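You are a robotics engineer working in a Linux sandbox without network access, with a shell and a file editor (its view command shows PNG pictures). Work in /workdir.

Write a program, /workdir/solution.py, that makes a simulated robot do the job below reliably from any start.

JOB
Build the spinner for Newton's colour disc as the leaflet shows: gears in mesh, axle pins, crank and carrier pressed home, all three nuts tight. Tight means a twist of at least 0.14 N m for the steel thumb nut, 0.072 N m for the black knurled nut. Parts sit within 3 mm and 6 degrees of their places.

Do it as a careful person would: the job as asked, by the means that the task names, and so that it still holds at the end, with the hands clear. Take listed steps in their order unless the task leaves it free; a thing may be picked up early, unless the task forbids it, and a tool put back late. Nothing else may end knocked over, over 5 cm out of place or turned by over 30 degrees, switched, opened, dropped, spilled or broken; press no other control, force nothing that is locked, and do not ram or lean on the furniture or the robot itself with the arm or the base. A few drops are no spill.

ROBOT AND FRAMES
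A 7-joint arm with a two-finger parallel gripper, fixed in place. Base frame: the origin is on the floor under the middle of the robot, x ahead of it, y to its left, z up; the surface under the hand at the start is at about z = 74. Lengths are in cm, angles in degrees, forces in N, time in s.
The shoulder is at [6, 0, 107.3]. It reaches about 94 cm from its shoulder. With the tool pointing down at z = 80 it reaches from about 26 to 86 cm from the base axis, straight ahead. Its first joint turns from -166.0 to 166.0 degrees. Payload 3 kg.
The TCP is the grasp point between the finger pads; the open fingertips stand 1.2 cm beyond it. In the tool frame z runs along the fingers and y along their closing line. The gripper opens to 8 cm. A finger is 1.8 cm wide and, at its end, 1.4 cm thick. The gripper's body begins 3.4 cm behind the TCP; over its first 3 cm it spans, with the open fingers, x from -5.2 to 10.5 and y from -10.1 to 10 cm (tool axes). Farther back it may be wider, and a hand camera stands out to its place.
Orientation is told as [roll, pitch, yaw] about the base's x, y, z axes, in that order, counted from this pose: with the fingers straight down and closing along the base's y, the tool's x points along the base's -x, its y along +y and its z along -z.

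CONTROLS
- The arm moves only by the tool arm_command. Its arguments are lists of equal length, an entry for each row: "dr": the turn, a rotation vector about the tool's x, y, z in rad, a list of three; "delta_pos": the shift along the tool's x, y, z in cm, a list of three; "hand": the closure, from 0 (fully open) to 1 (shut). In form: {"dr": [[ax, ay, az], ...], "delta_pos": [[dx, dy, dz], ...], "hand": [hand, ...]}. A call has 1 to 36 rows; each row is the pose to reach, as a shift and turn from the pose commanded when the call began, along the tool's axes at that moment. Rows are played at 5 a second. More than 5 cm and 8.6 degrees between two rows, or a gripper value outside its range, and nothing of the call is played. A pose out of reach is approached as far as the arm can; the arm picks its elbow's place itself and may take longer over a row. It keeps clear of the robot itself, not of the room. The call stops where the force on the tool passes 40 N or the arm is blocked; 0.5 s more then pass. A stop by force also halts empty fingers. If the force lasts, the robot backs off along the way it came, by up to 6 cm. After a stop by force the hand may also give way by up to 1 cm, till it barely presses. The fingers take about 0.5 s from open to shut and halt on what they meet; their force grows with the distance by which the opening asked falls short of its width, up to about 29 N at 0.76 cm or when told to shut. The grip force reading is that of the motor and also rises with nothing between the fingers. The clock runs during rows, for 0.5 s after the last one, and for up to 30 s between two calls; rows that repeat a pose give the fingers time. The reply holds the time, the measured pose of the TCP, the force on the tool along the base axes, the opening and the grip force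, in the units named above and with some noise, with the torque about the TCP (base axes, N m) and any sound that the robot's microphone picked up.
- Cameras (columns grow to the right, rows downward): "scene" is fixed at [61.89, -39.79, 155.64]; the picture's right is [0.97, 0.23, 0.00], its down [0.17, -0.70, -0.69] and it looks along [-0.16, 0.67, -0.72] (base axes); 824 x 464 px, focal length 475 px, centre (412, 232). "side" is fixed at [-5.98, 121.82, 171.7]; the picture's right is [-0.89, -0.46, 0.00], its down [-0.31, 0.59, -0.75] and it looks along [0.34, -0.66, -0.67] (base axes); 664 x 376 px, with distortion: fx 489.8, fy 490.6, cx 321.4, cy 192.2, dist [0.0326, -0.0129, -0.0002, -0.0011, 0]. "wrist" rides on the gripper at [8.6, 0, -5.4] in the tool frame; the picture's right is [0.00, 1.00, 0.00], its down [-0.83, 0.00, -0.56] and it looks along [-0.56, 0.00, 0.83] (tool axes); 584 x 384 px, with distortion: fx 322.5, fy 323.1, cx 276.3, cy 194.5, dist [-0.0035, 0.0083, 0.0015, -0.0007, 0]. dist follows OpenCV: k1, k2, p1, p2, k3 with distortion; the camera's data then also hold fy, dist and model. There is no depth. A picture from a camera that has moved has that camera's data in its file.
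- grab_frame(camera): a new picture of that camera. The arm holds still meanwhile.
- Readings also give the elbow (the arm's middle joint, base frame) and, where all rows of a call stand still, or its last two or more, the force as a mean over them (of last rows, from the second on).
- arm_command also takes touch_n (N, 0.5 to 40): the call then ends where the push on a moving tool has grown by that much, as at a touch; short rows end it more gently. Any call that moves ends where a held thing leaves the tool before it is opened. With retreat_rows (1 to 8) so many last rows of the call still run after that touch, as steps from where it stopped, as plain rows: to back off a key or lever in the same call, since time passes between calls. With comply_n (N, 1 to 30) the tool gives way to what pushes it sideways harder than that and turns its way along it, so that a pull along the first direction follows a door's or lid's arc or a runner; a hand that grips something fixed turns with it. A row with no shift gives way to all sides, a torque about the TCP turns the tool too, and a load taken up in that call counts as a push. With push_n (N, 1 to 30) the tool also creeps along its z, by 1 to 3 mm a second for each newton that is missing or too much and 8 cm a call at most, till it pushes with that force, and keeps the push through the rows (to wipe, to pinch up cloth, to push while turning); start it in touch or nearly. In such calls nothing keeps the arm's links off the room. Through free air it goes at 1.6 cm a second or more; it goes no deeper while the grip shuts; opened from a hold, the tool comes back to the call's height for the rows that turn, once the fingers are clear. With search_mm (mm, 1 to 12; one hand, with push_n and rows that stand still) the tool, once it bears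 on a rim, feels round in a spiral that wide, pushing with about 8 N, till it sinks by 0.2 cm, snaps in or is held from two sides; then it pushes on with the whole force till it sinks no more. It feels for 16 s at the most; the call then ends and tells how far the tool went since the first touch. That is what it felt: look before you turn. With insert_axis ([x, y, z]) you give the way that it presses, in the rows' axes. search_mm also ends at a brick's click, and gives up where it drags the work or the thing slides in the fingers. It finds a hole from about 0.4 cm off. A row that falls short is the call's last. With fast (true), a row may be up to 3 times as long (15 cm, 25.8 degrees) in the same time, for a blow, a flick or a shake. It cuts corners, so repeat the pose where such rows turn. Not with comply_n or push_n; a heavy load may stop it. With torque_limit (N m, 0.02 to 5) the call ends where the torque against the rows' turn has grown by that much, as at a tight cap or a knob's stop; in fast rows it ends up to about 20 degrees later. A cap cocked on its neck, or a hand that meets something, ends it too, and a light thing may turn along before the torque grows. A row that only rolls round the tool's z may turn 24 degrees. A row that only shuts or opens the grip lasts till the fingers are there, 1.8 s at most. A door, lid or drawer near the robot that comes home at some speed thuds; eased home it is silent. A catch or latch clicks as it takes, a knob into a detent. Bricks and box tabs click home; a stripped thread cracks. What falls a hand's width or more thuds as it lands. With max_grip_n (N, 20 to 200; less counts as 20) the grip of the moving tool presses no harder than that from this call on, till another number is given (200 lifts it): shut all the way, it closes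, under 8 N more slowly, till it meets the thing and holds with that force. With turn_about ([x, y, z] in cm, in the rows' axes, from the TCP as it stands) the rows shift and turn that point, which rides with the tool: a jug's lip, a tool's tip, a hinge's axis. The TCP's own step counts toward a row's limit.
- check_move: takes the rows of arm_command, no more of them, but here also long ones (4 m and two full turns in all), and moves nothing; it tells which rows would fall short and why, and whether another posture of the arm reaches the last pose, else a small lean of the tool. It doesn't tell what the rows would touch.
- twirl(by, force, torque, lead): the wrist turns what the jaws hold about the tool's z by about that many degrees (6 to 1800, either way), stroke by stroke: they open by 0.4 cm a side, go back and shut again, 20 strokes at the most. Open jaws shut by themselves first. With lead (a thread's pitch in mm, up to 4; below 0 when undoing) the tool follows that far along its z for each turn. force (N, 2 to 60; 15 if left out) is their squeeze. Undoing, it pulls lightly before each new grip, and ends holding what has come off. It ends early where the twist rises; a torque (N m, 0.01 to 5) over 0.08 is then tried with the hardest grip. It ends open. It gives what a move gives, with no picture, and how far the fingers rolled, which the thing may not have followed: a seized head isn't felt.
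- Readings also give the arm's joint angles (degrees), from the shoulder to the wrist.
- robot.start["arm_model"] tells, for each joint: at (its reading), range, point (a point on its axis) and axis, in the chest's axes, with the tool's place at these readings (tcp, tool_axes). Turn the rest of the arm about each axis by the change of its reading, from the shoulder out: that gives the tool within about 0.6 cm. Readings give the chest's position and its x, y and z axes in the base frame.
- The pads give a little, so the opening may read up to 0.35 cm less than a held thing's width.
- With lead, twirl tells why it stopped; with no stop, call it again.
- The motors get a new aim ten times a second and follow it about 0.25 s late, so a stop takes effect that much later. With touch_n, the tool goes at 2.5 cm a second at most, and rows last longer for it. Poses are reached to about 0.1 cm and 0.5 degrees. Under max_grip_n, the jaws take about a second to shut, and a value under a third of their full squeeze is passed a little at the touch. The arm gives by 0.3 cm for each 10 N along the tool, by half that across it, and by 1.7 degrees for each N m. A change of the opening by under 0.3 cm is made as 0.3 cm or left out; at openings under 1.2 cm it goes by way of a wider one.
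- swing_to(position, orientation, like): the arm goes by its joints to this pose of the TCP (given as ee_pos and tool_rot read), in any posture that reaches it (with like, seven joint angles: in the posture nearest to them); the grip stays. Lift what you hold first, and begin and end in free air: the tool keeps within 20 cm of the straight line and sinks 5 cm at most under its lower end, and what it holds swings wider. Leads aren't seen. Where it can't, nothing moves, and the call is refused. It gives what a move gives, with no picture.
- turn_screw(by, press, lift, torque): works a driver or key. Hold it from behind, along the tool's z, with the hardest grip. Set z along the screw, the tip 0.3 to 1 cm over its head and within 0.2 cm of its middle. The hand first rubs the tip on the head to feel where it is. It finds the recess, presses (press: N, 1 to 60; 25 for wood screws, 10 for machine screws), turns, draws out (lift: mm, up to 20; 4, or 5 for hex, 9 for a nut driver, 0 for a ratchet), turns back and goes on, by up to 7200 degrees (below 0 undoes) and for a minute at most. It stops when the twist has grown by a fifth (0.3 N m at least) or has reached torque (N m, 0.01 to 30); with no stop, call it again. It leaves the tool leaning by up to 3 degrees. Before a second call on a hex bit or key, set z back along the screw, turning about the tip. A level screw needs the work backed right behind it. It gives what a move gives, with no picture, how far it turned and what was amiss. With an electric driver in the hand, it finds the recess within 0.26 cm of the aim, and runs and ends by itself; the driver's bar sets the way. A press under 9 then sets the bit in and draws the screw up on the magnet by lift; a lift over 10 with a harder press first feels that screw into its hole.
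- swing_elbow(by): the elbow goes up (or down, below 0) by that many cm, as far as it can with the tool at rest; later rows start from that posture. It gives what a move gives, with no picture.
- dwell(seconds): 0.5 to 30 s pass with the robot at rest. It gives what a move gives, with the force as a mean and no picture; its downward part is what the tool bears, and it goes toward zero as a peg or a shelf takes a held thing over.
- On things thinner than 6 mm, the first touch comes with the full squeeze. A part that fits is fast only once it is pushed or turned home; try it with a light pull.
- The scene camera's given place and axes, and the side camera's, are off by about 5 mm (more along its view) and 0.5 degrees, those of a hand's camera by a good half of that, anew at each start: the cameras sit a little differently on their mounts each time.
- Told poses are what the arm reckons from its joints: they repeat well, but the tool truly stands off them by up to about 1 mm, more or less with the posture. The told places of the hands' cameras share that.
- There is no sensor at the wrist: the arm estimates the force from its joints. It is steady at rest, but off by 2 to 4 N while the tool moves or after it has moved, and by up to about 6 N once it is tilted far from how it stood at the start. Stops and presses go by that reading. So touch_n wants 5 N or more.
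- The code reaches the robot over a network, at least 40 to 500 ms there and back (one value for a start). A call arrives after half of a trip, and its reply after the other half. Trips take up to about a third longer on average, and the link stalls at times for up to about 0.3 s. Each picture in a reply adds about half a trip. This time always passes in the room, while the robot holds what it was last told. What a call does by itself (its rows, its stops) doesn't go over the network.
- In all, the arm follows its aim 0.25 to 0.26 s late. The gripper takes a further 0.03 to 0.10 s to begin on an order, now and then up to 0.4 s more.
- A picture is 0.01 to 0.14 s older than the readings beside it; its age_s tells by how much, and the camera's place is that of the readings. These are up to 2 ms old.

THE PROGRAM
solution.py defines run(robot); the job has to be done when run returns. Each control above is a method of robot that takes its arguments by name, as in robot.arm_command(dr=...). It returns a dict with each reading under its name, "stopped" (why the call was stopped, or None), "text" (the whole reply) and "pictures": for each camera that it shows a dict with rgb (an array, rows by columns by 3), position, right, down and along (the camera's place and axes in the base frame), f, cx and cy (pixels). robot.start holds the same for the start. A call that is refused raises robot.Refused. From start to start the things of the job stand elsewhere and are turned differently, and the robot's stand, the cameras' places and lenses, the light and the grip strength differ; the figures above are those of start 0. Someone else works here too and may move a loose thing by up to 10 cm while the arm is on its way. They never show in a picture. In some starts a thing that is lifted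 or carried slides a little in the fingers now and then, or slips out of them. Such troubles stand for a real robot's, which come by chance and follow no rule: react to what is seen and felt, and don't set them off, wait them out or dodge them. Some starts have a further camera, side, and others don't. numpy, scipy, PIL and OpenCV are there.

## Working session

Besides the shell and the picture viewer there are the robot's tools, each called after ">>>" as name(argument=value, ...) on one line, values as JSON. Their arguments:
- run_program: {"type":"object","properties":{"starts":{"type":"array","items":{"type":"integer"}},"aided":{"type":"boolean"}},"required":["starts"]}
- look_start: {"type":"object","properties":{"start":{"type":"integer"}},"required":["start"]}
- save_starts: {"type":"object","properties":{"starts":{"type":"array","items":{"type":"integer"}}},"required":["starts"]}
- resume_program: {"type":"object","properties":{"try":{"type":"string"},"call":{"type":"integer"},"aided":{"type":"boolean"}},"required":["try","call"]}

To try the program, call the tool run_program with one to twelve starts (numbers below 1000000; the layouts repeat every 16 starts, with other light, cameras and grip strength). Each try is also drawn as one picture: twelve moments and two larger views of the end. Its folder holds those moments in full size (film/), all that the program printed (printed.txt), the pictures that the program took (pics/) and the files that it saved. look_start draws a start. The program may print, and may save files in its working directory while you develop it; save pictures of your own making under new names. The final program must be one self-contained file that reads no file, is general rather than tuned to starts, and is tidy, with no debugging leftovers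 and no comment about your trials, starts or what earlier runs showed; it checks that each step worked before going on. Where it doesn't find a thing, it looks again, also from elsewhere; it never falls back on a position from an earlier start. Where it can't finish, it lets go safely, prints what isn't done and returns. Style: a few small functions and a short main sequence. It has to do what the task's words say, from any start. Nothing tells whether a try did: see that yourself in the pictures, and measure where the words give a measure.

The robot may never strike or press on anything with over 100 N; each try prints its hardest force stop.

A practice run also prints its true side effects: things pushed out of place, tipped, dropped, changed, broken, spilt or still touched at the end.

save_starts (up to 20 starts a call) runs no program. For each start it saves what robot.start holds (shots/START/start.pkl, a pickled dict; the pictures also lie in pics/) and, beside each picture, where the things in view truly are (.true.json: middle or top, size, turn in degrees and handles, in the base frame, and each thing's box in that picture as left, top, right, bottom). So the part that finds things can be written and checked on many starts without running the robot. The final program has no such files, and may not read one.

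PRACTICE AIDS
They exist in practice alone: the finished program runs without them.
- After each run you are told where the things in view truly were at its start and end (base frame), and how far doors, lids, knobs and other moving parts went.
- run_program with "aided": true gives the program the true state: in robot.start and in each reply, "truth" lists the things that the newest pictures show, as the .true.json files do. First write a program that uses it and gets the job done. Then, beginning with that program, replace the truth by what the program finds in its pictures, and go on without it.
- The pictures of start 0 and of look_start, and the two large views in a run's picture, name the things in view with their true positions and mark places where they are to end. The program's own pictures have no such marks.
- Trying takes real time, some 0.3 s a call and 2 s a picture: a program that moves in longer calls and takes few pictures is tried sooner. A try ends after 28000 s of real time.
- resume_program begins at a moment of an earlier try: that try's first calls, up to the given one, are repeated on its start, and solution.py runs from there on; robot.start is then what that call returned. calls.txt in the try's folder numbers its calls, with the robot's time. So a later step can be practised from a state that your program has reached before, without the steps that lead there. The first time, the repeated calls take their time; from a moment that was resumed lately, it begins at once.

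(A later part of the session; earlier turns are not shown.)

```bash
cd /workdir && sed -n 300,560p src/d_job.py; cat x7.py; cat dv.py
```

```text
def bring_near(bench, plate, spots):
    """Slides a plate by the shortest free way until these spots (x, y) on it are within reach."""
    arm = bench.arm

    def farthest(way):
        return max(arm.distance(bench.spot(plate, *spot)[:2] + way) for spot in spots)

    def free(way):
        others = [at(bench.places[other], other.top) for other in PLATES if other is not plate]
        points = np.vstack(others + [at(place, ring(2, 0)[:, :3]) for place, _ in bench.strays.values()])[:, :2]
        return all(plate.gap(bench.places[plate] + [*(way * part), 0], points) > 0.8 * part for part in (0.5, 1))
    for _ in range(4):
        if farthest(0) <= REACH:
            return
        inward = arm.bearing(bench.places[plate]) + 180
        ways = (length * heading(inward + turn)[:2] for length in np.arange(1.5, 22, 0.5) for turn in (0, 15, -15, 30, -30, 45, -45, 60, -60))
        way = next((way for way in ways if farthest(way) < REACH - 1.5 and free(way)), None)
        if way is None:
            break
        slide(bench, plate, way)
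    raise Trouble(f"the {plate.name} could not be brought within reach")


def put_back(bench):
    for plate in (GEAR_BOARD, NUT_BOARD):
        for _ in range(3):
            if np.linalg.norm(bench.slid.get(plate, 0)) > 3:
                slide(bench, plate, -bench.slid[plate])


# ---------------------------------------------------------------- fetching a part

def grip_yaws(part, yaw):
    """The hand's yaws at which a part that is turned so can be gripped."""
    return yaw + np.arange(0, 360, {BRIDGE: 180, CRANK: 180, BLUE_GEAR: 30, YELLOW_GEAR: 30}.get(part, 15))


def locate(bench, part):
    """Looks at a loose part from above, and searches for it if need be; gives its exact place and height."""
    arm = bench.arm
    for attempt in range(6):
        at_home = part not in bench.strays
        if at_home and arm.distance(bench.where(part)[0]) > REACH:
            bring_near(bench, part.board, [p.home for p in PARTS if p.board is part.board and p not in bench.fitted])
        place, z = bench.where(part)
        yaw = bench.best_yaw(np.r_[place[:2], z + part.grip_z], grip_yaws(part, place[2]), part.width + 1.2, part)
        view = look_at(arm, place, max(LOOK_Z, z + 11), yaw + 90 * (attempt % 2) * np.sign(wrap(arm.bearing(place) + 44 - yaw)))
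        if at_home and not track(bench, part.board, view):
            seek_plate(bench, part.board)
            continue
        found, score = find_face(view, part.face, z, bench.where(part)[0], 1.2)
        LOG(" ", part.name, "seen", found - bench.where(part)[0], f"{score:.2f} yaw {arm.yaw - arm.bearing(place):.0f}")
        if score > FOUND:
            return found if part.face.period else np.r_[found[:2], place[2]], z
        if attempt % 2:
            seek_part(bench, part)
    raise Trouble(f"the {part.name} was not found")


def take_stock(bench):
    """Looks over both boards, and finds the parts that are missing from them."""
    for board in (NUT_BOARD, GEAR_BOARD):
        view = look_at(bench.arm, bench.spot(board, 0, -8), CARRY_Z + 2)
        if not track(bench, board, view):
            seek_plate(bench, board)
        for part in PARTS:
            place, z = bench.where(part)
            if part.board is board and part.home[1] < 0 and bench.arm.distance(place) < REACH:
                score = match_face(view, part.face, z, place, 0.4, yaws_of(part.face, place[2], 15))[1]
                LOG("  stock", part.name, score)
                if score < 0.25:
                    locate(bench, part)


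def mesh_yaw(bench, part):
    """The turn at which a gear's tooth points into a gap of the pinion that it is to mesh with."""
    mate, face = MATES[part]
    view = look_at(bench.arm, bench.seat_of(mate)[0], LOOK_Z, bench.arm.yaw)
    seat, z = bench.seat_of(mate)
    found, score = find_face(view, face, z, seat, 0.4)
    LOG("  mate", found[:2] - seat[:2], wrap(found[2] - seat[2] + 15, 30), score)
    return -wrap(found[2] - seat[2] + 15, 30) * 12 / 28


def pick(bench, part):
    arm = bench.arm
    if part in MATES:
        bench.mesh = mesh_yaw(bench, part)
    place, z = locate(bench, part)
    yaw = bench.best_yaw(np.r_[place[:2], z + part.grip_z], grip_yaws(part, place[2]), part.width + 1.2, part)
    tcp = np.r_[place[:2], z + part.grip_z] - bench.aside * heading(yaw + 90)
    take(arm, tcp, yaw, part.width)
    ahead = (place[:2] - arm.position[:2]) @ heading(yaw)[:2]
    bench.hold = Hold(part, np.array([ahead, bench.aside]), arm.position[2] - z, place[2] - yaw)
    LOG("  grip", arm.opening, arm.force, bench.hold)
    if not arm.move(tcp + 2.2 * UP, step=0.6):
        raise Mishap("the part could not be lifted: " + arm.reply["stopped"])


def held_at(arm, hold):
    """The place and height of a held part."""
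    yaw = arm.reply["tool_rot"][2]
    return np.r_[arm.position[:2] + turned(hold.offset, yaw), yaw + hold.turn], arm.position[2] - hold.below


def check_hold(bench, view):
    """Sees how the part sits in the fingers by now; tells whether it could be made out."""
    arm, hold, part = bench.arm, bench.hold, bench.hold.part
    if not arm.holds(part.width):
        raise Mishap("the part has left the fingers")
    place, z = held_at(arm, hold)
    rise, found, score = find_rise(view, part.face, z, place, np.arange(0.15, -min(part.overlap, 3), -0.15), 2 * (part in MATES))
    shift = turned(found[:2] - place[:2], -arm.yaw)
    LOG("  in hand", shift + hold.offset * [0, 1], f"rise {rise:.2f} turn {found[2] - place[2] if part.face.period else 0:.2f} score {score:.2f} open {arm.opening}")
    if score < FOUND or part in PINS:
        return False
    hold.below -= rise
    hold.offset[1] += shift[1]
    hold.turn += found[2] - place[2] if part in MATES else 0
    bench.aside += (hold.offset[1] - bench.aside) / 3
    return True


def present(bench):
    """Carries the held part to just over its seat; gives the TCP's place when it is home."""
    arm, hold, part = bench.arm, bench.hold, bench.hold.part
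    for _ in range(3):
        seat, z = bench.seat_of(part)
        yaws = [seat[2] - hold.turn] if part is CRANK and arm.turns_to(seat[2] - hold.turn, seat) else grip_yaws(part, seat[2])
        yaw = bench.best_yaw(np.r_[seat[:2], z + hold.below], yaws, part.width + 1.2, part)
        arm.hop(np.r_[seat[:2], CARRY_Z], yaw, 0)
        view = arm.look()
        seen = check_hold(bench, view)
        if track(bench, BASE, open_view(bench, BASE, view)):
            break
        seek_plate(bench, BASE)
    seat, z = bench.seat_of(part)
    if part in MATES or part is BRIDGE:
        yaw += wrap(seat[2] + bench.mesh * (part in MATES) - yaw - hold.turn, part.face.period)
    goal = np.r_[seat[:2] - turned(hold.offset, yaw), z + hold.below]
    arm.hop(goal + (part.travel + 2.5) * UP, yaw)
    if arm.move(goal + (part.travel + (0.4 if seen else 1.5)) * UP, step=0.5, touch_n=8):
        arm.settle()
    return goal


# ---------------------------------------------------------------- joining; each way tells whether the part was felt to go home

def slide_on(arm, part, goal):
    """Lowers a held part onto its seat, feeling for the way where it catches."""
    gap = lower(arm, goal)
    for attempt in range(4):
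        if gap < 0.3:
            break
        if part in MATES and gap < 1.2 or part is BRIDGE and attempt % 2:
            wiggle(arm, 1.5 if part is BRIDGE else 7)
        else:
            feel_round(arm)
        gap = lower(arm, goal)
    if gap > part.travel - 0.5:
        raise Mishap("the part does not enter")
    return gap < 0.3 and arm.holds(part.width)


def press_on(arm, part, goal):
    """Enters a held part into a tight fit and presses it home."""
    if lower(arm, goal) > part.travel - 0.25:
        feel_round(arm)
    for force in (15, 25, 30, 30, 30, 30):
        arm.push(force, [arm.pose + np.r_[arm.force[:2] * GIVE * (arm.force[2] > 10), 0, 0, 0]] * 7)
        LOG("  press", force, arm.position - goal, arm.force, SAID(arm))
        if "snap" in arm.heard:
            return True
    return False


def screw_on(arm, part, goal):
    lower(arm, goal)
    for _ in range(6):
        arm.read(arm.robot.twirl(by=1800, force=25, torque=0.19, lead=2.0))
        LOG("  twirl", arm.position - goal, arm.force, SAID(arm))
        arm.aim_here()
        arm.open_to(arm.opening)
        if arm.reply["stopped"]:
            break
    arm.lean = 0
    return bool(arm.reply["stopped"])


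def inspect(bench, part, felt_home):
    """Looks whether a part sits in its seat, and notes where it is."""
    view = bench.arm.look()
    bench.fitted.append(part)
    track(bench, BASE, view)
    seat, z = bench.seat_of(part)
    rise, found, score = find_rise(view, part.face, z, seat, np.arange(-0.15, min(part.travel + 0.3, 3), 0.15), 15 if part in (*MATES, DISC_SPINDLE) else 2)
    LOG("  seated", turned(found[:2] - seat[:2], -bench.arm.yaw), f"rise {rise:.2f} score {score:.2f}", felt_home)
    bench.strays.pop(part, None)
    if score > FOUND and rise > 0.3:
        bench.strays[part] = (found, z + rise)
    if part in bench.strays or not felt_home and score < 0.22:
        bench.fitted.remove(part)


def back_off(bench):
    """Gets the hand clear after a mishap, with the part if it still has it."""
    arm = bench.arm
    if bench.hold and arm.holds(bench.hold.part.width):
        arm.move(np.r_[arm.aim[:2], max(arm.aim[2], CARRY_Z)], step=1.0)
        return
    if bench.hold:
        bench.hold, bench.lost_at = None, arm.position
    release(arm, min(arm.opening + 1.2, 8))


def fit(bench, part):
    """Fetches a part, joins it and checks that it sits in its seat."""
    join = press_on if part in (*PINS, CRANK, CARRIER) else screw_on if part in (*THUMB_NUTS, BLACK_NUT) else slide_on
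    if not bench.hold:
        bring_near(bench, BASE, [(-STUD_X, 0), (STUD_X, 0)])
        pick(bench, part)
    felt_home = join(bench.arm, part, present(bench))
    bench.hold = None
    release(bench.arm, part.width + 1.2)
    inspect(bench, part, felt_home)
    if part not in bench.fitted:
        raise Mishap("the part is not in its seat")


def persist(step, bench, *what):
    """Does a step, and tries it anew after a mishap."""
    for _ in range(5):
        try:
            return step(bench, *what)
        except Mishap as mishap:
            LOG("  MISHAP", mishap, bench.arm.position, bench.arm.opening, SAID(bench.arm))
            last = mishap
            back_off(bench)
    raise Trouble(last)


def assemble(bench):
    for part in PARTS:
        if part not in bench.fitted:
            persist(fit, bench, part)
    persist(put_back, bench)


def run(robot):
    bench = Bench(robot)
    try:
        survey(bench)
        calibrate(bench)
        persist(take_stock, bench)
        assemble(bench)
    except Trouble as trouble:
        LOG("NOT DONE", trouble)
        print("Not done:", trouble)

def disc_ring(bench, v=None):
    v = v or bench.arm.look(); seat, z = bench.seat_of(DISC)
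    a = np.radians(np.arange(360.))
    P = np.c_[seat[0] + 3.8*np.cos(a), seat[1] + 3.8*np.sin(a), np.full(360, z + 1.3)]
    px = v.pixels(P); c = v.colours(px[None])[0]
    ok = v.sees(px) & (np.ptp(c, axis=1) > 0.3 * c.max(1))
    return c / (c.sum(1, keepdims=True) + 1), ok
def disc_turn(ref, now):
    e = [np.mean(np.minimum(np.abs(np.roll(ref[0], k, 0) - now[0]).sum(1), 0.3)[np.roll(ref[1], k) & now[1]]) for k in range(360)]
    return int(wrap(np.nanargmin(e)))
def tq(arm):
    return f"T{arm.reply['wrist_torque'][2]:.3f} " + "".join(l for l in arm.reply["text"].split("\n") if l.startswith("mean torque"))
def roll(arm, yaw, step=22):
    n = int(abs(yaw - arm.yaw) / step) + 1
    return [np.r_[arm.aim, y, 0] for y in np.linspace(arm.yaw, yaw, n + 1)[1:]]
def try_stroke(bench, ref, spot, push, side=0.0, by=160, free=False):
    arm = bench.arm
    seat, z = bench.seat_of(BLACK_NUT)
    y0 = arm.bearing(arm.aim) + 120
    arm.grip(3.4); arm.move(spot); arm.follow(roll(arm, y0)); arm.settle(0.06)
    v = arm.look(); d0 = disc_turn(ref, disc_ring(bench, v))
    rise, _, sc = find_rise(v, BLACK_NUT.face, z, seat, np.arange(-0.3, 1.0, 0.15), 0)
    if not free: arm.grip(0)
    z0 = arm.position[2]
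    if push: arm.push(push, [arm.pose] * 8)
    if side: 
        there = [np.r_[arm.aim + side * GIVE * heading(seat[2] + 90), y0, 0]] * 3
        arm.push(push, there) if push else arm.follow(there)
    rows = roll(arm, y0 - by); rows += rows[-1:] * 3
    arm.push(push, rows) if push else arm.follow(rows)
    f, t, said = arm.force, tq(arm), SAID(arm)
    d1 = disc_turn(ref, disc_ring(bench))
    LOG(f"{'FREE' if free else 'push'} {push} side {side}: nut {rise:.2f}({sc:.2f}) hand {arm.yaw - y0:.0f} disc {d0} -> {d1} ({wrap(d1-d0+90)-90:.0f}) z {z0-BASE_Z:.2f} -> {arm.position[2]-BASE_Z:.2f}", f, t, arm.opening, said)
    arm.ease()

def samples(arm, push, n=10, step=2.0):
    out = []
    for k in range(n):
        rows = [np.r_[arm.aim, arm.yaw - step * i, 0] for i in (1, 2, 3)]
        arm.push(push, rows) if push else arm.follow(rows)
        out.append(arm.reply["wrist_torque"][2])
    return np.array(out)
def limits(arm, push):
    out = []
    for lim in (0.05, 0.08, 0.12, 0.16):
        back = [np.r_[arm.aim, arm.yaw + 0.0, 0]] * 2
        rows = [np.r_[arm.aim, arm.yaw - 3.0 * i, 0] for i in range(1, 7)]
        y = arm.yaw
        arm.push(push, rows, torque_limit=lim) if push else arm.follow(rows, torque_limit=lim)
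        out.append(f"{lim}:{'TRIP' if arm.reply['stopped'] else 'ok'}({y - arm.yaw:.0f})")
    return " ".join(out)
def regrip(bench, spot, free, y=150):
    arm = bench.arm
    arm.ease(); arm.grip(3.4); arm.move(spot); arm.follow(roll(arm, arm.bearing(spot) + y)); arm.settle(0.06)
    if not free: arm.grip(0)
def go(bench):
    arm = bench.arm
    seat, z = bench.seat_of(BLACK_NUT)
    spot = np.r_[arm.position[:2], z + 1.75]
    arm.push(6, roll(arm, arm.yaw - 90)); arm.ease()
    bench.hold = None
    arm.grip(4); arm.move(arm.aim + 4 * UP); arm.grip(8); arm.move(arm.aim + 6 * UP)
    ref = disc_ring(bench)
    arm.grip(3.4); arm.move(spot + 2 * UP); arm.settle()
    for k in range(9):
        try_stroke(bench, ref, spot, 8, by=210)
    for push, side, free in [(0,0,1),(0,0,0),(15,0,0),(30,0,0),(30,12,0),(0,0,1),(30,24,0)]:
        regrip(bench, spot, free)
        d0 = disc_turn(ref, disc_ring(bench)); y0 = arm.yaw
        if push: arm.push(push, [arm.pose] * 8)
        if side: arm.push(push, [np.r_[arm.aim + side * GIVE * heading(arm.bearing(spot)), arm.yaw, 0]] * 3)
        t = samples(arm, push, 16); f = arm.force
        d1 = disc_turn(ref, disc_ring(bench)); y1 = arm.yaw
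        LOG("FREE" if free else "push", push, side, f, f"hand {y1 - y0:.0f} disc {wrap(d1 - d0):.0f} mean {t[4:].mean():.3f} sd {t[4:].std():.3f}", t, limits(arm, push))
    for torque in (0.05, 0.08):
        regrip(bench, spot + 0.3 * UP, False, 60)
        arm.push(20, [arm.pose] * 8); z0 = arm.position[2]
        arm.read(arm.robot.twirl(by=30, force=30, torque=torque))
        LOG("twirl", torque, arm.position[2] - z0, arm.force, arm.opening, SAID(arm)); arm.aim_here(); arm.lean = 0; arm.open_to(arm.opening)
"""dev: loads the model + vision code"""
import json,glob,cv2,numpy as np,pickle
src=''.join(open(f'/workdir/src/{n}.py').read() for n in ('a_model','b_vision','c_arm','d_job'))
def LOG(*a): print(*a)
exec(compile(src,'sol','exec'),globals())
np.set_printoptions(precision=2,suppress=True,linewidth=200)
from mont import mont
def pic(png):
    c=json.load(open(png.replace('.png','.json'))); c['rgb']=cv2.imread(png)[:,:,::-1].copy(); return c
def P(run,n,cam='wrist'): return glob.glob(f'/workdir/runs/{run}*/pics/{int(n):03d}_{cam}.png')[0]
def state(run,call=None):
    fs=sorted(glob.glob(f'/workdir/runs/{run}*/state_*.pkl'))
    return pickle.load(open(fs[0] if call is None else [f for f in fs if int(f[-8:-4])==call][0],'rb'))
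def V(run,n,mount=None):
    return View(pic(P(run,n)),state(run)['arm']['mount'] if mount is None else mount)
def tcp_of(v):
    A=v.told_axes; C=np.array([[0,1,0],[-0.8315,0,-0.5556],[-0.5556,0,0.8315]]).T
    T=A@C.T; return v.told_origin-T@np.array([8.6,0,-5.4]),T
def draw(v,items,scale=2,gain=1.0):
    im=cv2.resize(np.clip(v.image[:,:,::-1]*gain,0,255).astype(np.uint8),None,fx=scale,fy=scale,interpolation=cv2.INTER_CUBIC)
    for pts,col in items:
        for u in v.pixels(pts):
            cv2.circle(im,(int(round((u[0]+.5)*scale-.5)),int(round((u[1]+.5)*scale-.5))),1,col,-1)
    return im
def PC(run, call):
    """the picture taken at the last grab_frame up to this call"""
    d=glob.glob(f'/workdir/runs/{run}*')[0]
    g=[int(l.split()[0]) for l in open(d+'/calls.txt') if l.split()[-1]=='grab_frame']
    fs=sorted(glob.glob(d+'/pics/*_wrist.png'), key=lambda f:int(f.split('/')[-1].split('_')[0]))[1:]
    return [f for c,f in zip(g,fs) if c<=call][-1]
def VC(run, call):
    return View(pic(PC(run,call)), state(run)['arm']['mount'])
def crop(im, c, h, scale):
    x,y=int(c[0]),int(c[1]); im=cv2.copyMakeBorder(im,h,h,h,h,cv2.BORDER_CONSTANT)
    return cv2.resize(im[y:y+2*h,x:x+2*h],None,fx=scale,fy=scale,interpolation=cv2.INTER_CUBIC)
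def wview(f, mount, opening):
    v=View(pic(f),mount); tcp,T=tcp_of(v)
    corners=[np.array(list(itertools.product(*finger.T))) for finger in hand_boxes(opening)[:2]]
    return v.behind([tcp+(p*[1,s,1])@T.T for p in corners for s in (-1,1)])
```

```bash
cd /workdir && ls; ls v | head -50; ls runs; cat runs/016_start26/log.txt | head -150
```

```text
__pycache__
build.sh
cal1.py
dv.py
geo.py
lay.py
layouts.pkl
lib0.py
m2.py
m3.py
m4.py
meas.py
mkset.py
mont.py
p4.npy
pics
rs.py
runs
set.pkl
shots
solution.py
src
src_v1
src_v2
src_v3
start0
t1.py
t10.py
t2.py
t3.py
t4.py
t5.py
t6.py
t7.py
t8.py
t9.py
v
vis.py
x1.py
x2.py
x3.py
x4.py
x5.py
x6.py
x7.py
m.png
m2.png
002_start0
004_start4
005_start4
006_start4
007_start3
008_start4
009_start4
010_start4
011_start4
012_start4
013_start11
013_start12
013_start15
013_start5
013_start8
014_start11
014_start12
014_start15
014_start2
014_start8
015_start16
015_start17
015_start18
015_start19
015_start20
015_start21
015_start22
015_start23
015_start25
015_start26
015_start29
015_start30
016_start19
016_start20
016_start23
016_start25
016_start26
017_start26
018_start26
survey -30 [ 55.09  47.37 305.55] 0.78 [ 27.89  69.63 311.48] 0.79 [ 70.37  17.81 320.74] 0.64
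mount [-0.29 -0.37  0.41] [-0.09 -0.01 -0.32] [ 54.92  46.92 305.75] 0.17 [0.98 0.97 0.99 0.99 0.97 0.97 1.  ]
    nut board [-0.16 -0.31  0.17] 0.99 of 0.77
  stock pillar 0.87
  stock pillar 0.87
  stock bush 0.83
  stock bush 0.74
  stock thumb nut 0.63
  stock thumb nut 0.92
  stock black nut 0.88
    gear board [ 0.01 -0.29  0.33] 0.98 of 0.71
  stock axle pin 0.6
  stock axle pin 0.56
  stock disc spindle 0.77
  stock spacer 0.89
  stock blue gear 0.4
  stock yellow gear 0.56
  stock crank spindle 0.36
== axle pin #24 t=53.4
    gear board [ 0.04 -0.05 -0.04] 0.99 of 0.32
  axle pin seen [-0.01  0.03 -0.  ] 0.58 yaw 37
  grip 0.59 [-0.8 -1.8  1.9] hold([0. 0.],2.62,-165.0)
  in hand [ 0.   -0.02] rise -1.12 turn 0.00 score 0.61 open 0.59
    base [-0.01  0.02  0.02] 0.95 of 0.94
  lower [-0.01 -0.03  0.53] [-1.  -2.6  0.2] #36 t=76.7 stop 13: touch
  press 15 [ 0.02 -0.03  0.  ] [-5.7 -4.3 11.7] #37 t=78.7 heard: snap
    base [ 0.   -0.   -0.01] 0.99 of 0.94
  seated [ 0.   -0.03] rise 0.03 score 0.72 True
== axle pin #42 t=83.3
    gear board [ 0.01  0.02 -0.03] 1.00 of 0.24
  axle pin seen [-0.01  0.01  0.  ] 0.48 yaw 78
  grip 0.59 [-1.6 -0.8 -0.1] hold([0.03 0.  ],2.58,-210.0)
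  in hand [ 0.   -0.05] rise -1.07 turn 0.00 score 0.59 open 0.59
    base [ 0.01 -0.02 -0.02] 0.97 of 0.74
  lower [-0.01 -0.03  1.4 ] [-2.5 -1.  -1. ] #59 t=109.7 stop 9: touch
  search [-3.4 -0.2  0.1] #60 t=113.0 went: [0.01, -0.03, -0.56] | stop 4: it sank and bears again, or is held from two sides [meas]
  press 15 [ 0.04 -0.02  0.39] [-6.6 -5.  14.1] #61 t=115.0 
  press 25 [ 0.02 -0.02 -0.04] [-7.8 -7.4 25. ] #62 t=117.1 heard: snap
    base [-0.01 -0.    0.  ] 0.96 of 0.78
  seated [ 0.   -0.02] rise -0.00 score 0.72 True
== disc spindle #67 t=122.5
    gear board [-0.04 -0.    0.02] 0.98 of 0.64
  disc spindle seen [ 0.03 -0.02 14.95] 0.77 yaw 47
  grip 0.79 [-0.8 -0.7  0.2] hold([-0.03  0.  ],4.64,-150.0)
  in hand [-0.  0.] rise 0.04 turn -0.66 score 0.40 open 0.79
    base [-0.01  0.03  0.03] 0.96 of 0.88
  lower [-0.02 -0.04  0.04] [-1.2 -1.7  2.3] #81 t=145.5 stop 11: touch
    base [ 0.01 -0.01 -0.04] 0.98 of 0.72
  seated [ 0.   -0.01] rise 0.00 score 0.78 True
== spacer #85 t=149.2
    gear board [0.02 0.02 0.04] 0.95 of 0.40
  spacer seen [-0.01 -0.01 -0.01] 0.86 yaw 41
  grip 1.24 [-1.7 -0.4  0.2] hold([-0.01  0.  ],1.41,-165.0)
  in hand [ 0.   -0.03] rise 0.05 turn 0.00 score 0.67 open 1.24
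    base [-0.01 -0.02  0.  ] 0.90 of 0.67
  lower [ 0.01 -0.02  0.05] [-1.2 -0.3  1.1] #102 t=178.5 stop 20: touch
    base [-0.    0.   -0.03] 0.97 of 0.69
  seated [-0.    0.01] rise 0.02 score 0.51 True
== blue gear #106 t=182.3
  mate [0.02 0.05] -2.39 0.75
    gear board [-0.01 -0.01 -0.01] 0.98 of 0.77
  blue gear seen [ 0.01  0.01 -0.  ] 0.72 yaw 34
  grip 2.59 [-1.1 -1.3  1.8] hold([-0.01 -0.01],2.98,-150.0)
  in hand [ 0.   -0.03] rise 0.06 turn -0.06 score 0.36 open 2.59
    base [0.03 0.03 0.04] 0.98 of 0.49
  lower [0.03 0.05 0.07] [-0.1 -2.4  1.5] #124 t=210.9 stop 20: touch
    base [-0.02 -0.02 -0.04] 0.93 of 0.63
  seated [ 0.   -0.07] rise 0.06 score 0.78 True
== yellow gear #128 t=214.5
  mate [0.04 0.07] -3.19 0.64
    gear board [ 0.03  0.   -0.01] 0.96 of 0.48
  yellow gear seen [0.01 0.01 0.01] 0.75 yaw 59
  grip 2.59 [-0.5 -0.3 -1.9] hold([-0.01 -0.02],2.99,-180.0)
  in hand [-0.    0.08] rise 0.05 turn 2.30 score 0.32 open 2.59
    base [ 0.01 -0.    0.02] 0.98 of 0.56
  lower [ 0.04  0.   -0.02] [-1.3 -2.3 -0.5] #146 t=245.7 stop 20: touch
    base [ 0.02 -0.02 -0.05] 0.95 of 0.38
  seated [ 0.   -0.06] rise -0.04 score 0.85 True
== crank spindle #150 t=249.1
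  mate [0.06 0.  ] 1.47 0.65
    gear board [ 0.01 -0.01 -0.02] 1.00 of 0.33
  crank spindle seen [-0.01  0.04  0.05] 0.61 yaw 38
  grip 0.79 [-1.3 -0.3  1.4] hold([-0.04 -0.02],5.44,-165.0)
  in hand [-0.   -0.01] rise 0.04 turn -0.56 score 0.56 open 0.79
    base [-0.03  0.01 -0.01] 0.91 of 0.37
  lower [-0.04  0.07 -0.  ] [-0.1 -0.4  2.2] #170 t=280.4 stop 11: touch
    base [ 0.03 -0.03 -0.01] 0.96 of 0.27
  seated [-0.    0.01] rise 0.12 score 0.69 True
== pillar #174 t=284.0
    nut board [ 0.03 -0.01  0.05] 0.99 of 0.44
  pillar seen [-0.03 -0.03  0.  ] 0.87 yaw 31
  grip 1.6 [-1.8 -1.  -0.5] hold([-0.03 -0.02],3.71,-90.0)
  in hand [ 0.   -0.05] rise -0.03 turn 0.00 score 0.31 open 1.6
    base [-0.01  0.03  0.13] 0.97 of 0.55
  lower [0.02 0.02 0.  ] [-3.5 -1.6  3.1] #190 t=313.3 stop 35: touch
    base [-0.01 -0.01 -0.03] 0.97 of 0.54
  seated [ 0.   -0.05] rise -0.07 score 0.38 True
== pillar #194 t=316.9
    nut board [-0.    0.01  0.09] 0.93 of 0.58
  pillar seen [-0.02 -0.04 -0.  ] 0.83 yaw 51
  grip 1.55 [-0.9 -0.9  1.5] hold([-0.02 -0.02],3.68,-105.0)
  in hand [-0.    0.05] rise -0.19 turn 0.00 score 0.13 open 1.55
    base [ 0.04 -0.02 -0.13] 0.89 of 0.28
  lower [ 0.01 -0.03  5.2 ] [-1.8 -0.7  1. ] #213 t=345.2 stop 15: touch
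  search [-0.6 -2.2 -0.1] #214 t=351.0 went: [-0.05, 0.09, -5.26] | stop 4: it sank and bears again, or is held from two sides [meas]
  lower [-0.03  0.08 -0.07] [-0.5 -3.1 -0.2] #215 t=352.2 stop 2: touch
    base [-0.04 -0.   -0.01] 0.65 of 0.15
  seated [ 0.   -0.01] rise -0.02 score 0.43 True
== bridge #219 t=356.1
    gear board [0.01 0.05 0.  ] 0.97 of 0.47
  slid gear board [-0.91 -2.86] [-0.86 -2.8  -0.09] [-1.2  2.6  0.1] 2.36 #226 t=368.0 
  SEEK gear board [ 27.12  66.5  311.46] [ 0.01 -0.07 -0.31] 0.86 0.99
    gear board [ 0.   -0.01 -0.07] 0.99 of 0.46
  bridge seen [-0.01  0.06  0.07] 0.88 yaw 62
  grip 2.72 [-0.9 -1.4  1.8] hold([-0.01 -0.02],1.62,-180.0)
  in hand [ 0.   -0.07] rise 0.08 turn -0.32 score 0.33 open 2.72
    base [0.01 0.02 0.06] 0.96 of 0.20
  lower [0.06 0.   1.91] [-1.4 -2.8  0.8] #252 t=410.1 stop 14: touch
  search [-1.2 -1.1 -0.4] #253 t=414.5 went: [-0.1, -0.13, -0.6] | stop 4: it sank and bears again, or is held from two sides [meas]
  lower [-0.04 -0.11  0.01] [-1.3 -0.3 -0.6] #254 t=415.9 stop 3: touch
    base [ 0.   -0.04 -0.01] 0.94 of 0.39
  seated [-0.    0.02] rise -0.01 score 0.72 True
== bush #258 t=419.6
    nut board [-0.07 -0.01 -0.19] 0.72 of 0.51
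  bush seen [ 0.03 -0.03  0.  ] 0.84 yaw 40
  grip 1.91 [-0.9  0.3  0.2] hold([ 0.03 -0.02],1.86,-90.0)
  in hand [-0.   -0.01] rise -0.04 turn 0.00 score 0.74 open 1.91
    base [-0.05  0.06  0.11] 0.89 of 0.40
  lower [0.09 0.08 0.49] [-2.4  0.8  1.5] #269 t=444.3 stop 15: touch
  search [-2.1 -1.8  0.8] #270 t=458.5 went: [-0.09, 0.01, -0.53] | stop 4: it sank and bears again, or is held from two sides [meas]
  lower [-0.01  0.12 -0.03] [-2.  -1.6  1.4] #271 t=459.7 stop 2: touch
    base [ 0.04 -0.01 -0.02] 0.95 of 0.42
  seated [ 0.   -0.06] rise 0.07 score 0.52 True
== bush #275 t=463.4
    nut board [ 0.02 -0.02 -0.01] 1.00 of 0.42
  bush seen [ 0.02 -0.02 -0.01] 0.81 yaw 44
  grip 1.87 [-0.2  0.8  0.3] hold([ 0.01 -0.01],1.93,-90.0)
  in hand [ 0.   -0.04] rise -0.11 turn 0.00 score 0.71 open 1.87
    base [ 0.02 -0.02 -0.17] 0.87 of 0.27
  lower [0.08 0.05 0.44] [-1.2 -1.1  1.6] #292 t=492.4 stop 15: touch
  search [-3.3 -1.5  0. ] #293 t=502.1 went: [0.01, 0.0, -0.39] | stop 4: it sank and bears again, or is held from two sides [meas]
  lower [0.05 0.05 0.04] [-1.8 -1.1  1.3] #294 t=503.2 stop 2: touch
    base [-0.01  0.   -0.01] 0.91 of 0.26
  seated [ 0.   -0.08] rise 0.04 score 0.53 True
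== thumb nut #298 t=506.9
    nut board [ 0.04 -0.07  0.1 ] 0.98 of 0.41
  thumb nut seen [-0.03 -0.02 -0.01] 0.87 yaw 64
  grip 2.02 [-2.8 -0.6 -1. ] hold([ 0.01 -0.02],1.55,-120.0)
  in hand [ 0.   -0.03] rise 0.03 turn 0.00 score 0.67 open 2.02
    base [-0.03  0.06  0.21] 0.91 of 0.40
```

View /workdir/start0/pics/000_scene.png

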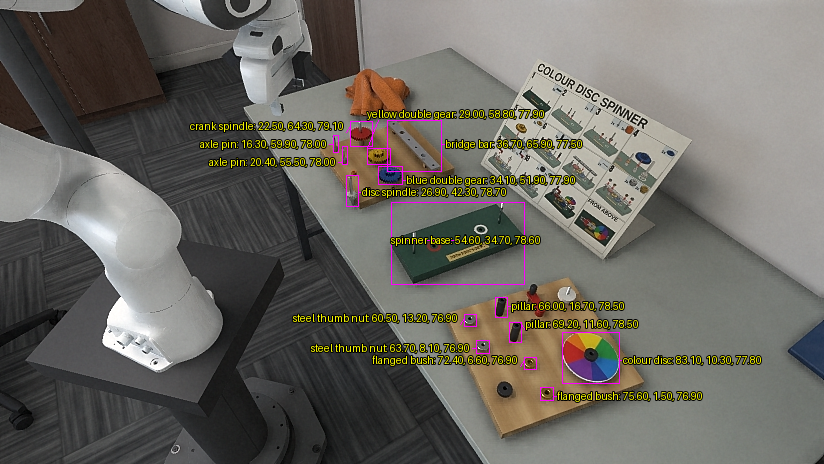

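```bash
cd /workdir && sed -n 150,260p runs/016_start26/log.txt | cut -c1-260; echo; grep -l "left the fingers\|leaves the tool\|left the tool" runs/01[456]*/log.txt; grep -h -A3 "MISHAP" runs/014_start8/log.txt runs/015_start17/log.txt runs/015_start21/log.txt runs/015_start22/log.txt runs/016_start20/log.txt | cut -c1-300 | head -60
```

```text
    base [-0.03  0.06  0.21] 0.91 of 0.40
  lower [-0.06 -0.06  0.61] [ 0.  -1.   0.8] #315 t=532.9 stop 8: touch
  twirl [-0.04 -0.04  0.25] [-1.4 -1.3 -0.4] #316 t=594.3 fingers rolled: 1120.0 | strokes: 7
  twirl [-0.03 -0.1  -0.12] [-1.1  0.3  0.3] #317 t=670.5 fingers rolled: 1046.0 | strokes: 8 | stopped: the twist at the wrist rose to the torque asked for
    base [-0.03 -0.02 -0.12] 0.69 of 0.16
  seated [ 0.   -0.07] rise -0.13 score 0.76 True
== thumb nut #321 t=674.0
    nut board [-0.01  0.08  0.  ] 0.90 of 0.72
  thumb nut seen [-0.02 -0.03 -0.01] 0.87 yaw 40
  grip 2.11 [-2.7  0.2  1.3] hold([-0.03 -0.02],1.46,-90.0)
  in hand [-0. -0.] rise -0.07 turn 0.00 score 0.68 open 2.11
    base [-0.03 -0.08 -0.41] 0.87 of 0.28
  lower [-0.05  0.02  0.51] [-0.5  0.9  0.8] #338 t=700.4 stop 7: touch
  twirl [-0.   -0.06  0.13] [-0.1 -1.   0.5] #339 t=760.5 fingers rolled: 1090.0 | strokes: 7
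  twirl [-0.01 -0.07 -0.34] [-1.3  0.8 -1.5] #340 t=829.0 fingers rolled: 1080.0 | strokes: 7
  twirl [-0.08 -0.17  1.02] [-1.6 -1.9  1. ] #341 t=876.5 fingers rolled: 0.0 | strokes: 0 | stopped: the grip shut on nothing
    base [0.13 0.19 0.48] 0.19 of 0.14
  seated [-0.    0.02] rise 2.03 score 0.12 True
== crank #345 t=880.4
    nut board [ 0.05 -0.06  0.03] 0.85 of 0.44
  crank seen [ 0.69 -0.48 -1.05] 0.83 yaw 119
  grip 1.67 [-1.  -0.6  0.5] hold([-0.04 -0.02],2.01,-180.0)
  in hand [ 0.   -0.09] rise -1.26 turn 0.88 score 0.60 open 1.67
    base [ 0.95  1.66 -3.21] 0.30 of 0.19
  SEEK base [ 56.39  48.77 295.76] [ 1.49  1.91 -9.63] 0.38 0.8
  in hand [ 0.  -0.1] rise 0.04 turn -3.47 score 0.79 open 1.67
    base [-0.02  0.02 -0.16] 0.90 of 0.27
  lower [-0.05  0.11  0.18] [-1.3  0.5  0.9] #365 t=916.1 stop 10: touch
  press 15 [-0.01  0.14  0.19] [-5.1 -3.4 15.7] #366 t=918.1 
  press 25 [0.01 0.17 0.15] [-5.3 -3.3 24.5] #367 t=920.2 
  press 30 [-0.01  0.24  0.09] [-6.6 -4.7 29.7] #368 t=922.2 
  press 30 [-0.03  0.21  0.09] [-5.3 -2.1 29.8] #369 t=924.2 
  press 30 [-0.05  0.2   0.09] [-3.2 -1.9 30. ] #370 t=926.2 
  press 30 [-0.06  0.19  0.08] [-2.7 -1.8 29.9] #371 t=928.2 
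    base [ 0.02  0.01 -0.01] 0.91 of 0.27
  seated [0.   0.15] rise 1.21 score 0.34 False
== carrier #377 t=934.3
    nut board [-0.05  0.03 -0.07] 0.97 of 0.33
  carrier seen [ 0.02  0.05 -0.01] 0.88 yaw 41
  grip 0.54 [-3.7  0.1 -0.1] hold([-0.01 -0.06],3.52,-105.0)
  in hand [-0.   -0.03] rise -0.82 turn 0.00 score 0.70 open 0.54
    base [-0.01 -0.03  0.12] 0.94 of 0.44
  lower [ 0.02  0.01 -0.49] [-2.3  0.1  0.5] #395 t=959.2 
  press 15 [ 0.14  0.11 -0.75] [-3.  -2.5 15.9] #396 t=961.2 
  press 25 [ 0.13  0.13 -0.83] [-3.5 -2.6 24.7] #397 t=963.2 heard: snap
    base [ 0.03 -0.    0.04] 0.95 of 0.49
  seated [ 0.   -0.02] rise 0.06 score 0.80 True
== colour disc #403 t=969.1
    nut board [-0.05  0.03 -0.04] 0.93 of 0.47
  colour disc seen [0.07 0.03 0.02] 0.81 yaw 51
  grip 2.21 [-0.8 -0.7 -0.1] hold([ 0.08 -0.05],2.61,-105.0)
  in hand [-0.   -0.02] rise -0.02 turn 0.00 score 0.77 open 2.21
    base [-0.04  0.01  0.06] 0.94 of 0.33
  lower [ 0.11 -0.01  0.03] [-1.5  0.   1.8] #422 t=997.9 stop 14: touch
    base [ 0.02  0.01 -0.06] 0.97 of 0.27
  seated [ 0.   -0.07] rise -0.01 score 0.76 True
== black nut #426 t=1001.3
    nut board [0.06 0.03 0.03] 0.99 of 0.83
  black nut seen [ 0.01 -0.03  0.01] 0.85 yaw 46
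  grip 2.5 [-2.5  0.4  0.3] hold([ 0.03 -0.04],1.51,-90.0)
  in hand [-0.   -0.04] rise -0.03 turn 0.00 score 0.77 open 2.5
    base [-0.    0.01  0.02] 0.93 of 0.23
  lower [ 0.02 -0.02  0.6 ] [-0.8 -0.2  2.8] #443 t=1025.5 stop 7: touch
== on stud #443 t=1025.5
  first [0.07 0.02 0.58] [-2.5 -0.2  6.5] #444 t=1027.0 
['chest axes', 'chest position', 'ee_pos', 'elbow', 'finger_force', 'joint angles', "joints allow a turn about the tool's z of", 'opening', 'pictures', 'stopped', 'text', 'time_s', 'tool_rot', 'wrist_force', 'wrist_torque']
lt_home = join(bench.arm, part, present(bench))
  File "solution.py", line 1296, in screw_on
    try_stroke(bench, ref, push, side, free=free)
    ~~~~~~~~~~^^^^^^^^^^^^^^^^^^^^^^^^^^^^^^^^^^^
  File "solution.py", line 1267, in try_stroke
    arm.grip(3.4); arm.follow([np.r_[_B[2], y, 0] for y in np.linspace(arm.yaw, y0, 14)[1:]]); arm.settle(0.06)
                   ~~~~~~~~~~^^^^^^^^^^^^^^^^^^^^^^^^^^^^^^^^^^^^^^^^^^^^^^^^^^^^^^^^^^^^^^^^
  File "solution.py", line 564, in follow
    if not self.play(rows[:count], **options):
           ~~~~~~~~~^^^^^^^^^^^^^^^^^^^^^^^^^
  File "solution.py", line 535, in play
    self.read(self.robot.arm_command(
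              ~~~~~~~~~~~~~~~~~~~~~~^
        dr=[Rotation.from_matrix(self.aim_axes.T @ tool_axes(*row[3:])).as_rotvec().tolist() for row in rows],
        ^^^^^^^^^^^^^^^^^^^^^^^^^^^^^^^^^^^^^^^^^^^^^^^^^^^^^^^^^^^^^^^^^^^^^^^^^^^^^^^^^^^^^^^^^^^^^^^^^^^^^^
        delta_pos=[((row[:3] - self.aim) @ self.aim_axes).tolist() for row in rows],
        ^^^^^^^^^^^^^^^^^^^^^^^^^^^^^^^^^^^^^^^^^^^^^^^^^^^^^^^^^^^^^^^^^^^^^^^^^^^^
        hand=[self.hand] * len(rows), **options))
        ^^^^^^^^^^^^^^^^^^^^^^^^^^^^^^^^^^^^^^^^
  File "solution.py", line 1206, in call
    return f(**kw)
           ~~~~~~~~~~~~^^
Refused: row 1 steps farther than a row can; nothing moved


runs/014_start8/log.txt
runs/015_start16/log.txt
runs/015_start17/log.txt
runs/015_start19/log.txt
runs/015_start20/log.txt
runs/015_start21/log.txt
runs/015_start22/log.txt
runs/015_start23/log.txt
runs/015_start25/log.txt
runs/015_start29/log.txt
runs/016_start20/log.txt
  MISHAP the arm was stopped on its way: stopped in row 15: the held thing left the tool; the commanded pose is now the measured one [51.01 50.87 94.06] 0.0 #79 t=151.7 heard: thud | stops so far: 1, the hardest at 40 N | stop 15: the held thing left the tool [meas]
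== axle pin #82 t=155.9
    gear board [0.02 0.01 0.01] 1.00 of 0.31 
  axle pin seen [ 0.2 -0.9 -0. ] 0.05 yaw 17
--
  MISHAP the part is not in its seat [59.77 46.21 92.5 ] 8.02 #280 t=457.5 
== bush #283 t=461.1
  bush seen [-0.03  0.09  0.01] 0.55 yaw 48
  grip 1.9 [ 0.7 -0.7 -1. ] hold([0.02 0.11],1.94,-180.0)
--
  MISHAP the arm was stopped on its way: stopped in row 9: the held thing left the tool; the commanded pose is now the measured one [66.29 30.41 93.99] 0.0 #332 t=697.6 heard: thud | stop 9: the held thing left the tool [meas]
== thumb nut #335 t=701.2
    nut board [ 0.   -0.01  0.03] 0.79 of 0.71
  thumb nut seen [-0.47 -0.61  0.01] 0.01 yaw 43
--
  MISHAP the arm was stopped on its way: stopped in row 16: the held thing left the tool; the commanded pose is now the measured one [48.4  52.24 94.1 ] 0.0 #35 t=68.5 heard: thud | stop 16: the held thing left the tool [meas]
== axle pin #38 t=72.4
    gear board [-0.01  0.06 -0.03] 0.98 of 0.29
  axle pin seen [ 0.74 -0.4   0.  ] 0.06 yaw 47
--
  MISHAP the part is not in its seat [42.47 52.23 89.3 ] 7.98 #44 t=96.6 
== axle pin #47 t=101.4
  axle pin seen [0.02 0.01 0.01] 0.74 yaw 43
  grip 0.59 [-0.5  1.1  0.2] hold([0.03 0.  ],2.58,-330.0)
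--
  MISHAP the part is not in its seat [42.56 52.24 89.17] 8.01 #70 t=137.9 
== axle pin #73 t=142.7
  axle pin seen [-0.    0.01  0.01] 0.75 yaw 43
  grip 0.59 [-1.1  0.2 -0.4] hold([-0.02  0.  ],2.56,-330.0)
--
  MISHAP the arm was stopped on its way: stopped in row 8: the held thing left the tool; the commanded pose is now the measured one [18.99 56.57 93.96] 0.0 #156 t=296.4 heard: thud | stop 8: the held thing left the tool [meas]
== spacer #159 t=301.1
    gear board [-0.   -0.   -0.03] 0.98 of 0.42
  spacer seen [ 0.58 -0.03  0.  ] 0.22 yaw 44
--
  MISHAP the arm was stopped on its way: stopped in row 18: the held thing left the tool; the commanded pose is now the measured one [52.54 40.56 94.  ] 0.0 #35 t=70.8 heard: thud | stop 18: the held thing left the tool [meas]
== axle pin #38 t=74.4
    gear board [-0.01  0.01  0.07] 0.79 of 0.29
  axle pin seen [ 0.62 -0.48  0.  ] 0.06 yaw 30
```

```bash
cd /workdir && cat runs/018_start26/log.txt | cut -c1-330; cat runs/014_start11/log.txt | sed -n 1,60p | cut -c1-260
```

```text
push 8 side 0.0: nut 0.61(0.68) hand -210 disc -1 -> -2 (-1) z 11.39 -> 11.26 [-0.3 -2.5  8.4] T-0.080  2.36 #466 t=1051.5 
push 8 side 0.0: nut 0.61(0.61) hand -210 disc 0 -> -1 (-1) z 11.29 -> 11.19 [-3.6 -0.8  8.4] T-0.090  2.48 #477 t=1065.8 
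push 8 side 0.0: nut 0.51(0.63) hand -210 disc 0 -> 0 (0) z 11.36 -> 11.26 [-1.1 -1.1  7.4] T-0.110  2.5 #490 t=1081.8 
push 8 side 0.0: nut 0.42(0.61) hand -210 disc -2 -> -1 (1) z 11.37 -> 11.27 [-2.  -2.5  6.8] T-0.070  2.36 #502 t=1096.9 
push 8 side 0.0: nut 0.37(0.71) hand -210 disc -1 -> -2 (-1) z 11.40 -> 11.32 [-2.6 -1.9  7.6] T0.020  2.47 #517 t=1114.7 
push 8 side 0.0: nut 0.35(0.66) hand -210 disc -3 -> -2 (1) z 11.35 -> 11.25 [-3.2 -2.1  9.3] T-0.040  2.48 #530 t=1130.6 
push 8 side 0.0: nut 0.26(0.70) hand -210 disc -2 -> -2 (0) z 11.40 -> 11.31 [-2.9 -0.5  7.1] T-0.070  2.34 #544 t=1147.1 
push 8 side 0.0: nut 0.16(0.76) hand -210 disc -1 -> -2 (-1) z 11.37 -> 11.30 [-3.1 -1.2  7.6] T-0.100  2.47 #556 t=1161.9 
push 8 side 0.0: nut 0.20(0.64) hand -210 disc -2 -> -3 (-1) z 11.33 -> 11.26 [-1.  -2.2  8.6] T-0.150  2.48 #571 t=1179.2 
FREE 0 0 [-1.9 -1.1 -0.9] hand -96 disc -3 mean -0.081 sd 0.061 [-0.12 -0.13 -0.11 -0.01 -0.06 -0.14 -0.11 -0.21 -0.07 -0.05 -0.08 -0.11 -0.09  0.03  0.01 -0.09] 0.05:TRIP(6) 0.08:ok(18) 0.12:ok(18) 0.16:ok(18)
push 0 0 [-2.7  0.6  2.4] hand -96 disc -93 mean -0.052 sd 0.065 [-0.01 -0.04 -0.02 -0.03 -0.12 -0.1  -0.2  -0.05 -0.04 -0.01 -0.07  0.02  0.05 -0.05 -0.06  0.01] 0.05:ok(18) 0.08:ok(18) 0.12:ok(18) 0.16:ok(18)
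push 15 0 [-3.4 -2.2 16.3] hand -96 disc 0 mean -0.069 sd 0.069 [ 0.04 -0.01 -0.1  -0.07 -0.12  0.04 -0.1  -0.02 -0.08 -0.16 -0.03 -0.16 -0.1   0.02 -0.14  0.02] 0.05:ok(18) 0.08:TRIP(3) 0.12:ok(18) 0.16:ok(18)
push 30 0 [-6.3 -4.2 27.7] hand -96 disc -69 mean 0.002 sd 0.043 [-0.07  0.04 -0.05 -0.08  0.01  0.03  0.03  0.02 -0.01  0.   -0.1   0.09 -0.03 -0.02  0.01 -0.01] 0.05:TRIP(0) 0.08:TRIP(8) 0.12:TRIP(9) 0.16:TRIP(11)
push 30 12 [-10.   -4.9  29.8] hand -96 disc -103 mean -0.012 sd 0.054 [ 0.11  0.04  0.01  0.06 -0.02  0.02 -0.01  0.11 -0.08  0.04 -0.04 -0.08 -0.04  0.04 -0.06 -0.03] 0.05:TRIP(1) 0.08:TRIP(5) 0.12:TRIP(11) 0.16:ok(18)
FREE 0 0 [-1.7 -0.7 -0.1] hand -96 disc 1 mean -0.051 sd 0.070 [ 0.03 -0.07 -0.02 -0.04 -0.01  0.   -0.18 -0.05 -0.04 -0.14 -0.06 -0.1   0.08 -0.03 -0.11  0.03] 0.05:ok(18) 0.08:ok(18) 0.12:ok(18) 0.16:TRIP(18)
push 30 24 [-12.3  -8.   30.4] hand -96 disc -97 mean -0.024 sd 0.052 [ 0.09 -0.03 -0.03  0.01 -0.01  0.    0.01 -0.11  0.08  0.   -0.04 -0.05 -0.01  0.01 -0.05 -0.12] 0.05:TRIP(1) 0.08:TRIP(2) 0.12:TRIP(4) 0.16:TRIP(5)
twirl 0.05 -0.01 [-2.8  0.   0.5] 3.89 #782 t=1438.5 fingers rolled: 30.0 | strokes: 1
twirl 0.08 0.0 [-1.6  0.1  0.4] 3.64 #791 t=1451.7 fingers rolled: 30.0 | strokes: 1
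survey -30 [ 62.73  37.22 212.34] 0.89 [ 24.22  60.98 323.11] 0.81 [ 71.02   9.03 317.79] 0.64
mount [ 0.04 -0.27  0.17] [ 0.22  0.23 -0.19] [ 62.11  37.07 212.61] 0.13 [0.97 0.95 0.99 0.95 0.97 1.   0.98]
    nut board [ 0.02 -0.16  0.2 ] 0.58 of 0.79 
    nut board [-0.4   0.22  0.2 ] 1.00 of 0.77 WIDE
  stock pillar 0.85
  stock pillar 0.86
  stock bush 0.79
  stock bush 0.72
  stock thumb nut 0.4
  stock thumb nut 0.93
  stock black nut 0.9
    gear board [-0.39 -0.28  0.28] 0.91 of 0.73 
  stock axle pin 0.61
  stock axle pin 0.61
  stock disc spindle 0.02
    gear board [-0.01 -0.02 -0.03] 0.94 of 0.61 
  disc spindle seen [ -0.66  -0.28 -10.51] 0.04 yaw 45
    gear board [-0.02  0.06  0.01] 1.00 of 0.45 
  disc spindle seen [-0.66  0.64  4.75] 0.04 yaw -45
  SEARCH disc spindle [24.76 46.93] lying 74.0 [27.9  43.79 54.  ] 0.37
  SEARCH disc spindle [18.45 31.15] lying 74.0 [ 22.72  32.53 318.  ] 0.4
    again [ 23.7   31.39 319.5 ] 0.26
  SEARCH disc spindle [ 7.93 44.5 ] lying 74.0 [16.72 43.25 48.  ] 0.39
    again [17.25 43.55 43.5 ] 0.35
  SEARCH disc spindle [14.24 60.29] lying 74.0 [  6.84  55.27 324.  ] 0.32
  SEARCH disc spindle [31.07 62.72] lying 74.0 [ 42.86  55.19 108.  ] 0.27
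  SEARCH disc spindle [41.59 49.36] lying 74.0 [ 45.85  49.86 306.  ] 0.62
    again [ 45.63  49.86 303.  ] 0.59
  lay [66.81 40.49 78.32] 119.8 0.66
  lower [0.05 0.02 0.3 ] [0.4 1.  0.1] #51 t=110.4 stop 11: touch
  leaned grip [ 0.02 -0.02 -0.03] 0.66 [-0.6  0.6  0.9] [5.18 0.   4.58] [49.8, 53.1, -13.3, 88.4, -59.0, 37.2, -62.3]
  over hole 40.0 [0.01 0.01 4.02] 0.66 [41.4, 15.2, 18.5, 142.2, 113.8, 38.3, -156.6]
  lower [0.05 0.04 0.01] [-0.2  1.  -0.6] #67 t=139.7 stop 11: touch
    gear board [ 0.03 -0.08 -0.03] 0.95 of 0.61 
  disc spindle seen [-0.   -0.01 -3.24] 0.77 yaw 45
  stock spacer 0.88
  stock blue gear 0.35
  stock yellow gear 0.57
  stock crank spindle 0.41
== axle pin #73 t=146.3
    gear board [0.06 0.05 0.07] 1.00 of 0.29 
  axle pin seen [-0.02  0.03 -0.  ] 0.55 yaw 47
  grip 0.59 [0.  1.7 1. ] hold([0.01 0.  ],2.52,-165.0)
  in hand [0. 0.] rise -1.18 turn 0.00 score 0.68 open 0.59
    base [-0.01 -0.01 -0.01] 1.00 of 0.94 
  lower [0.02 0.02 1.04] [0.3 0.7 1.3] #92 t=174.2 stop 12: touch
  press [ 0.05  0.02 -0.08] [-8.6 -5.6 29.3] #93 t=177.2 heard: snap
    base [0.01 0.03 0.01] 0.99 of 0.95 
  seated [-0.   -0.02] rise -0.02 score 0.74 True
== axle pin #98 t=182.8
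    gear board [-0.02 -0.01 -0.01] 1.00 of 0.29 
  axle pin seen [-0.01  0.03 -0.  ] 0.61 yaw 12
  grip 0.59 [ 1.8  0.3 -0.5] hold([-0.06  0.  ],2.60,-135.0)
  in hand [-0. -0.] rise -1.17 turn 0.00 score 0.54 open 0.59
    base [ 0.   -0.   -0.02] 0.98 of 0.80 
  lower [-0.02 -0.06  1.13] [-1.3 -0.9  1.5] #118 t=213.9 stop 11: touch
  press [ 0.03 -0.03 -0.01] [-11.7  -8.5  29.4] #119 t=216.9 heard: snap
    base [ 0.03 -0.04 -0.01] 0.98 of 0.82 
  seated [-0.   -0.02] rise 0.09 score 0.79 True
== disc spindle #124 t=222.7
```

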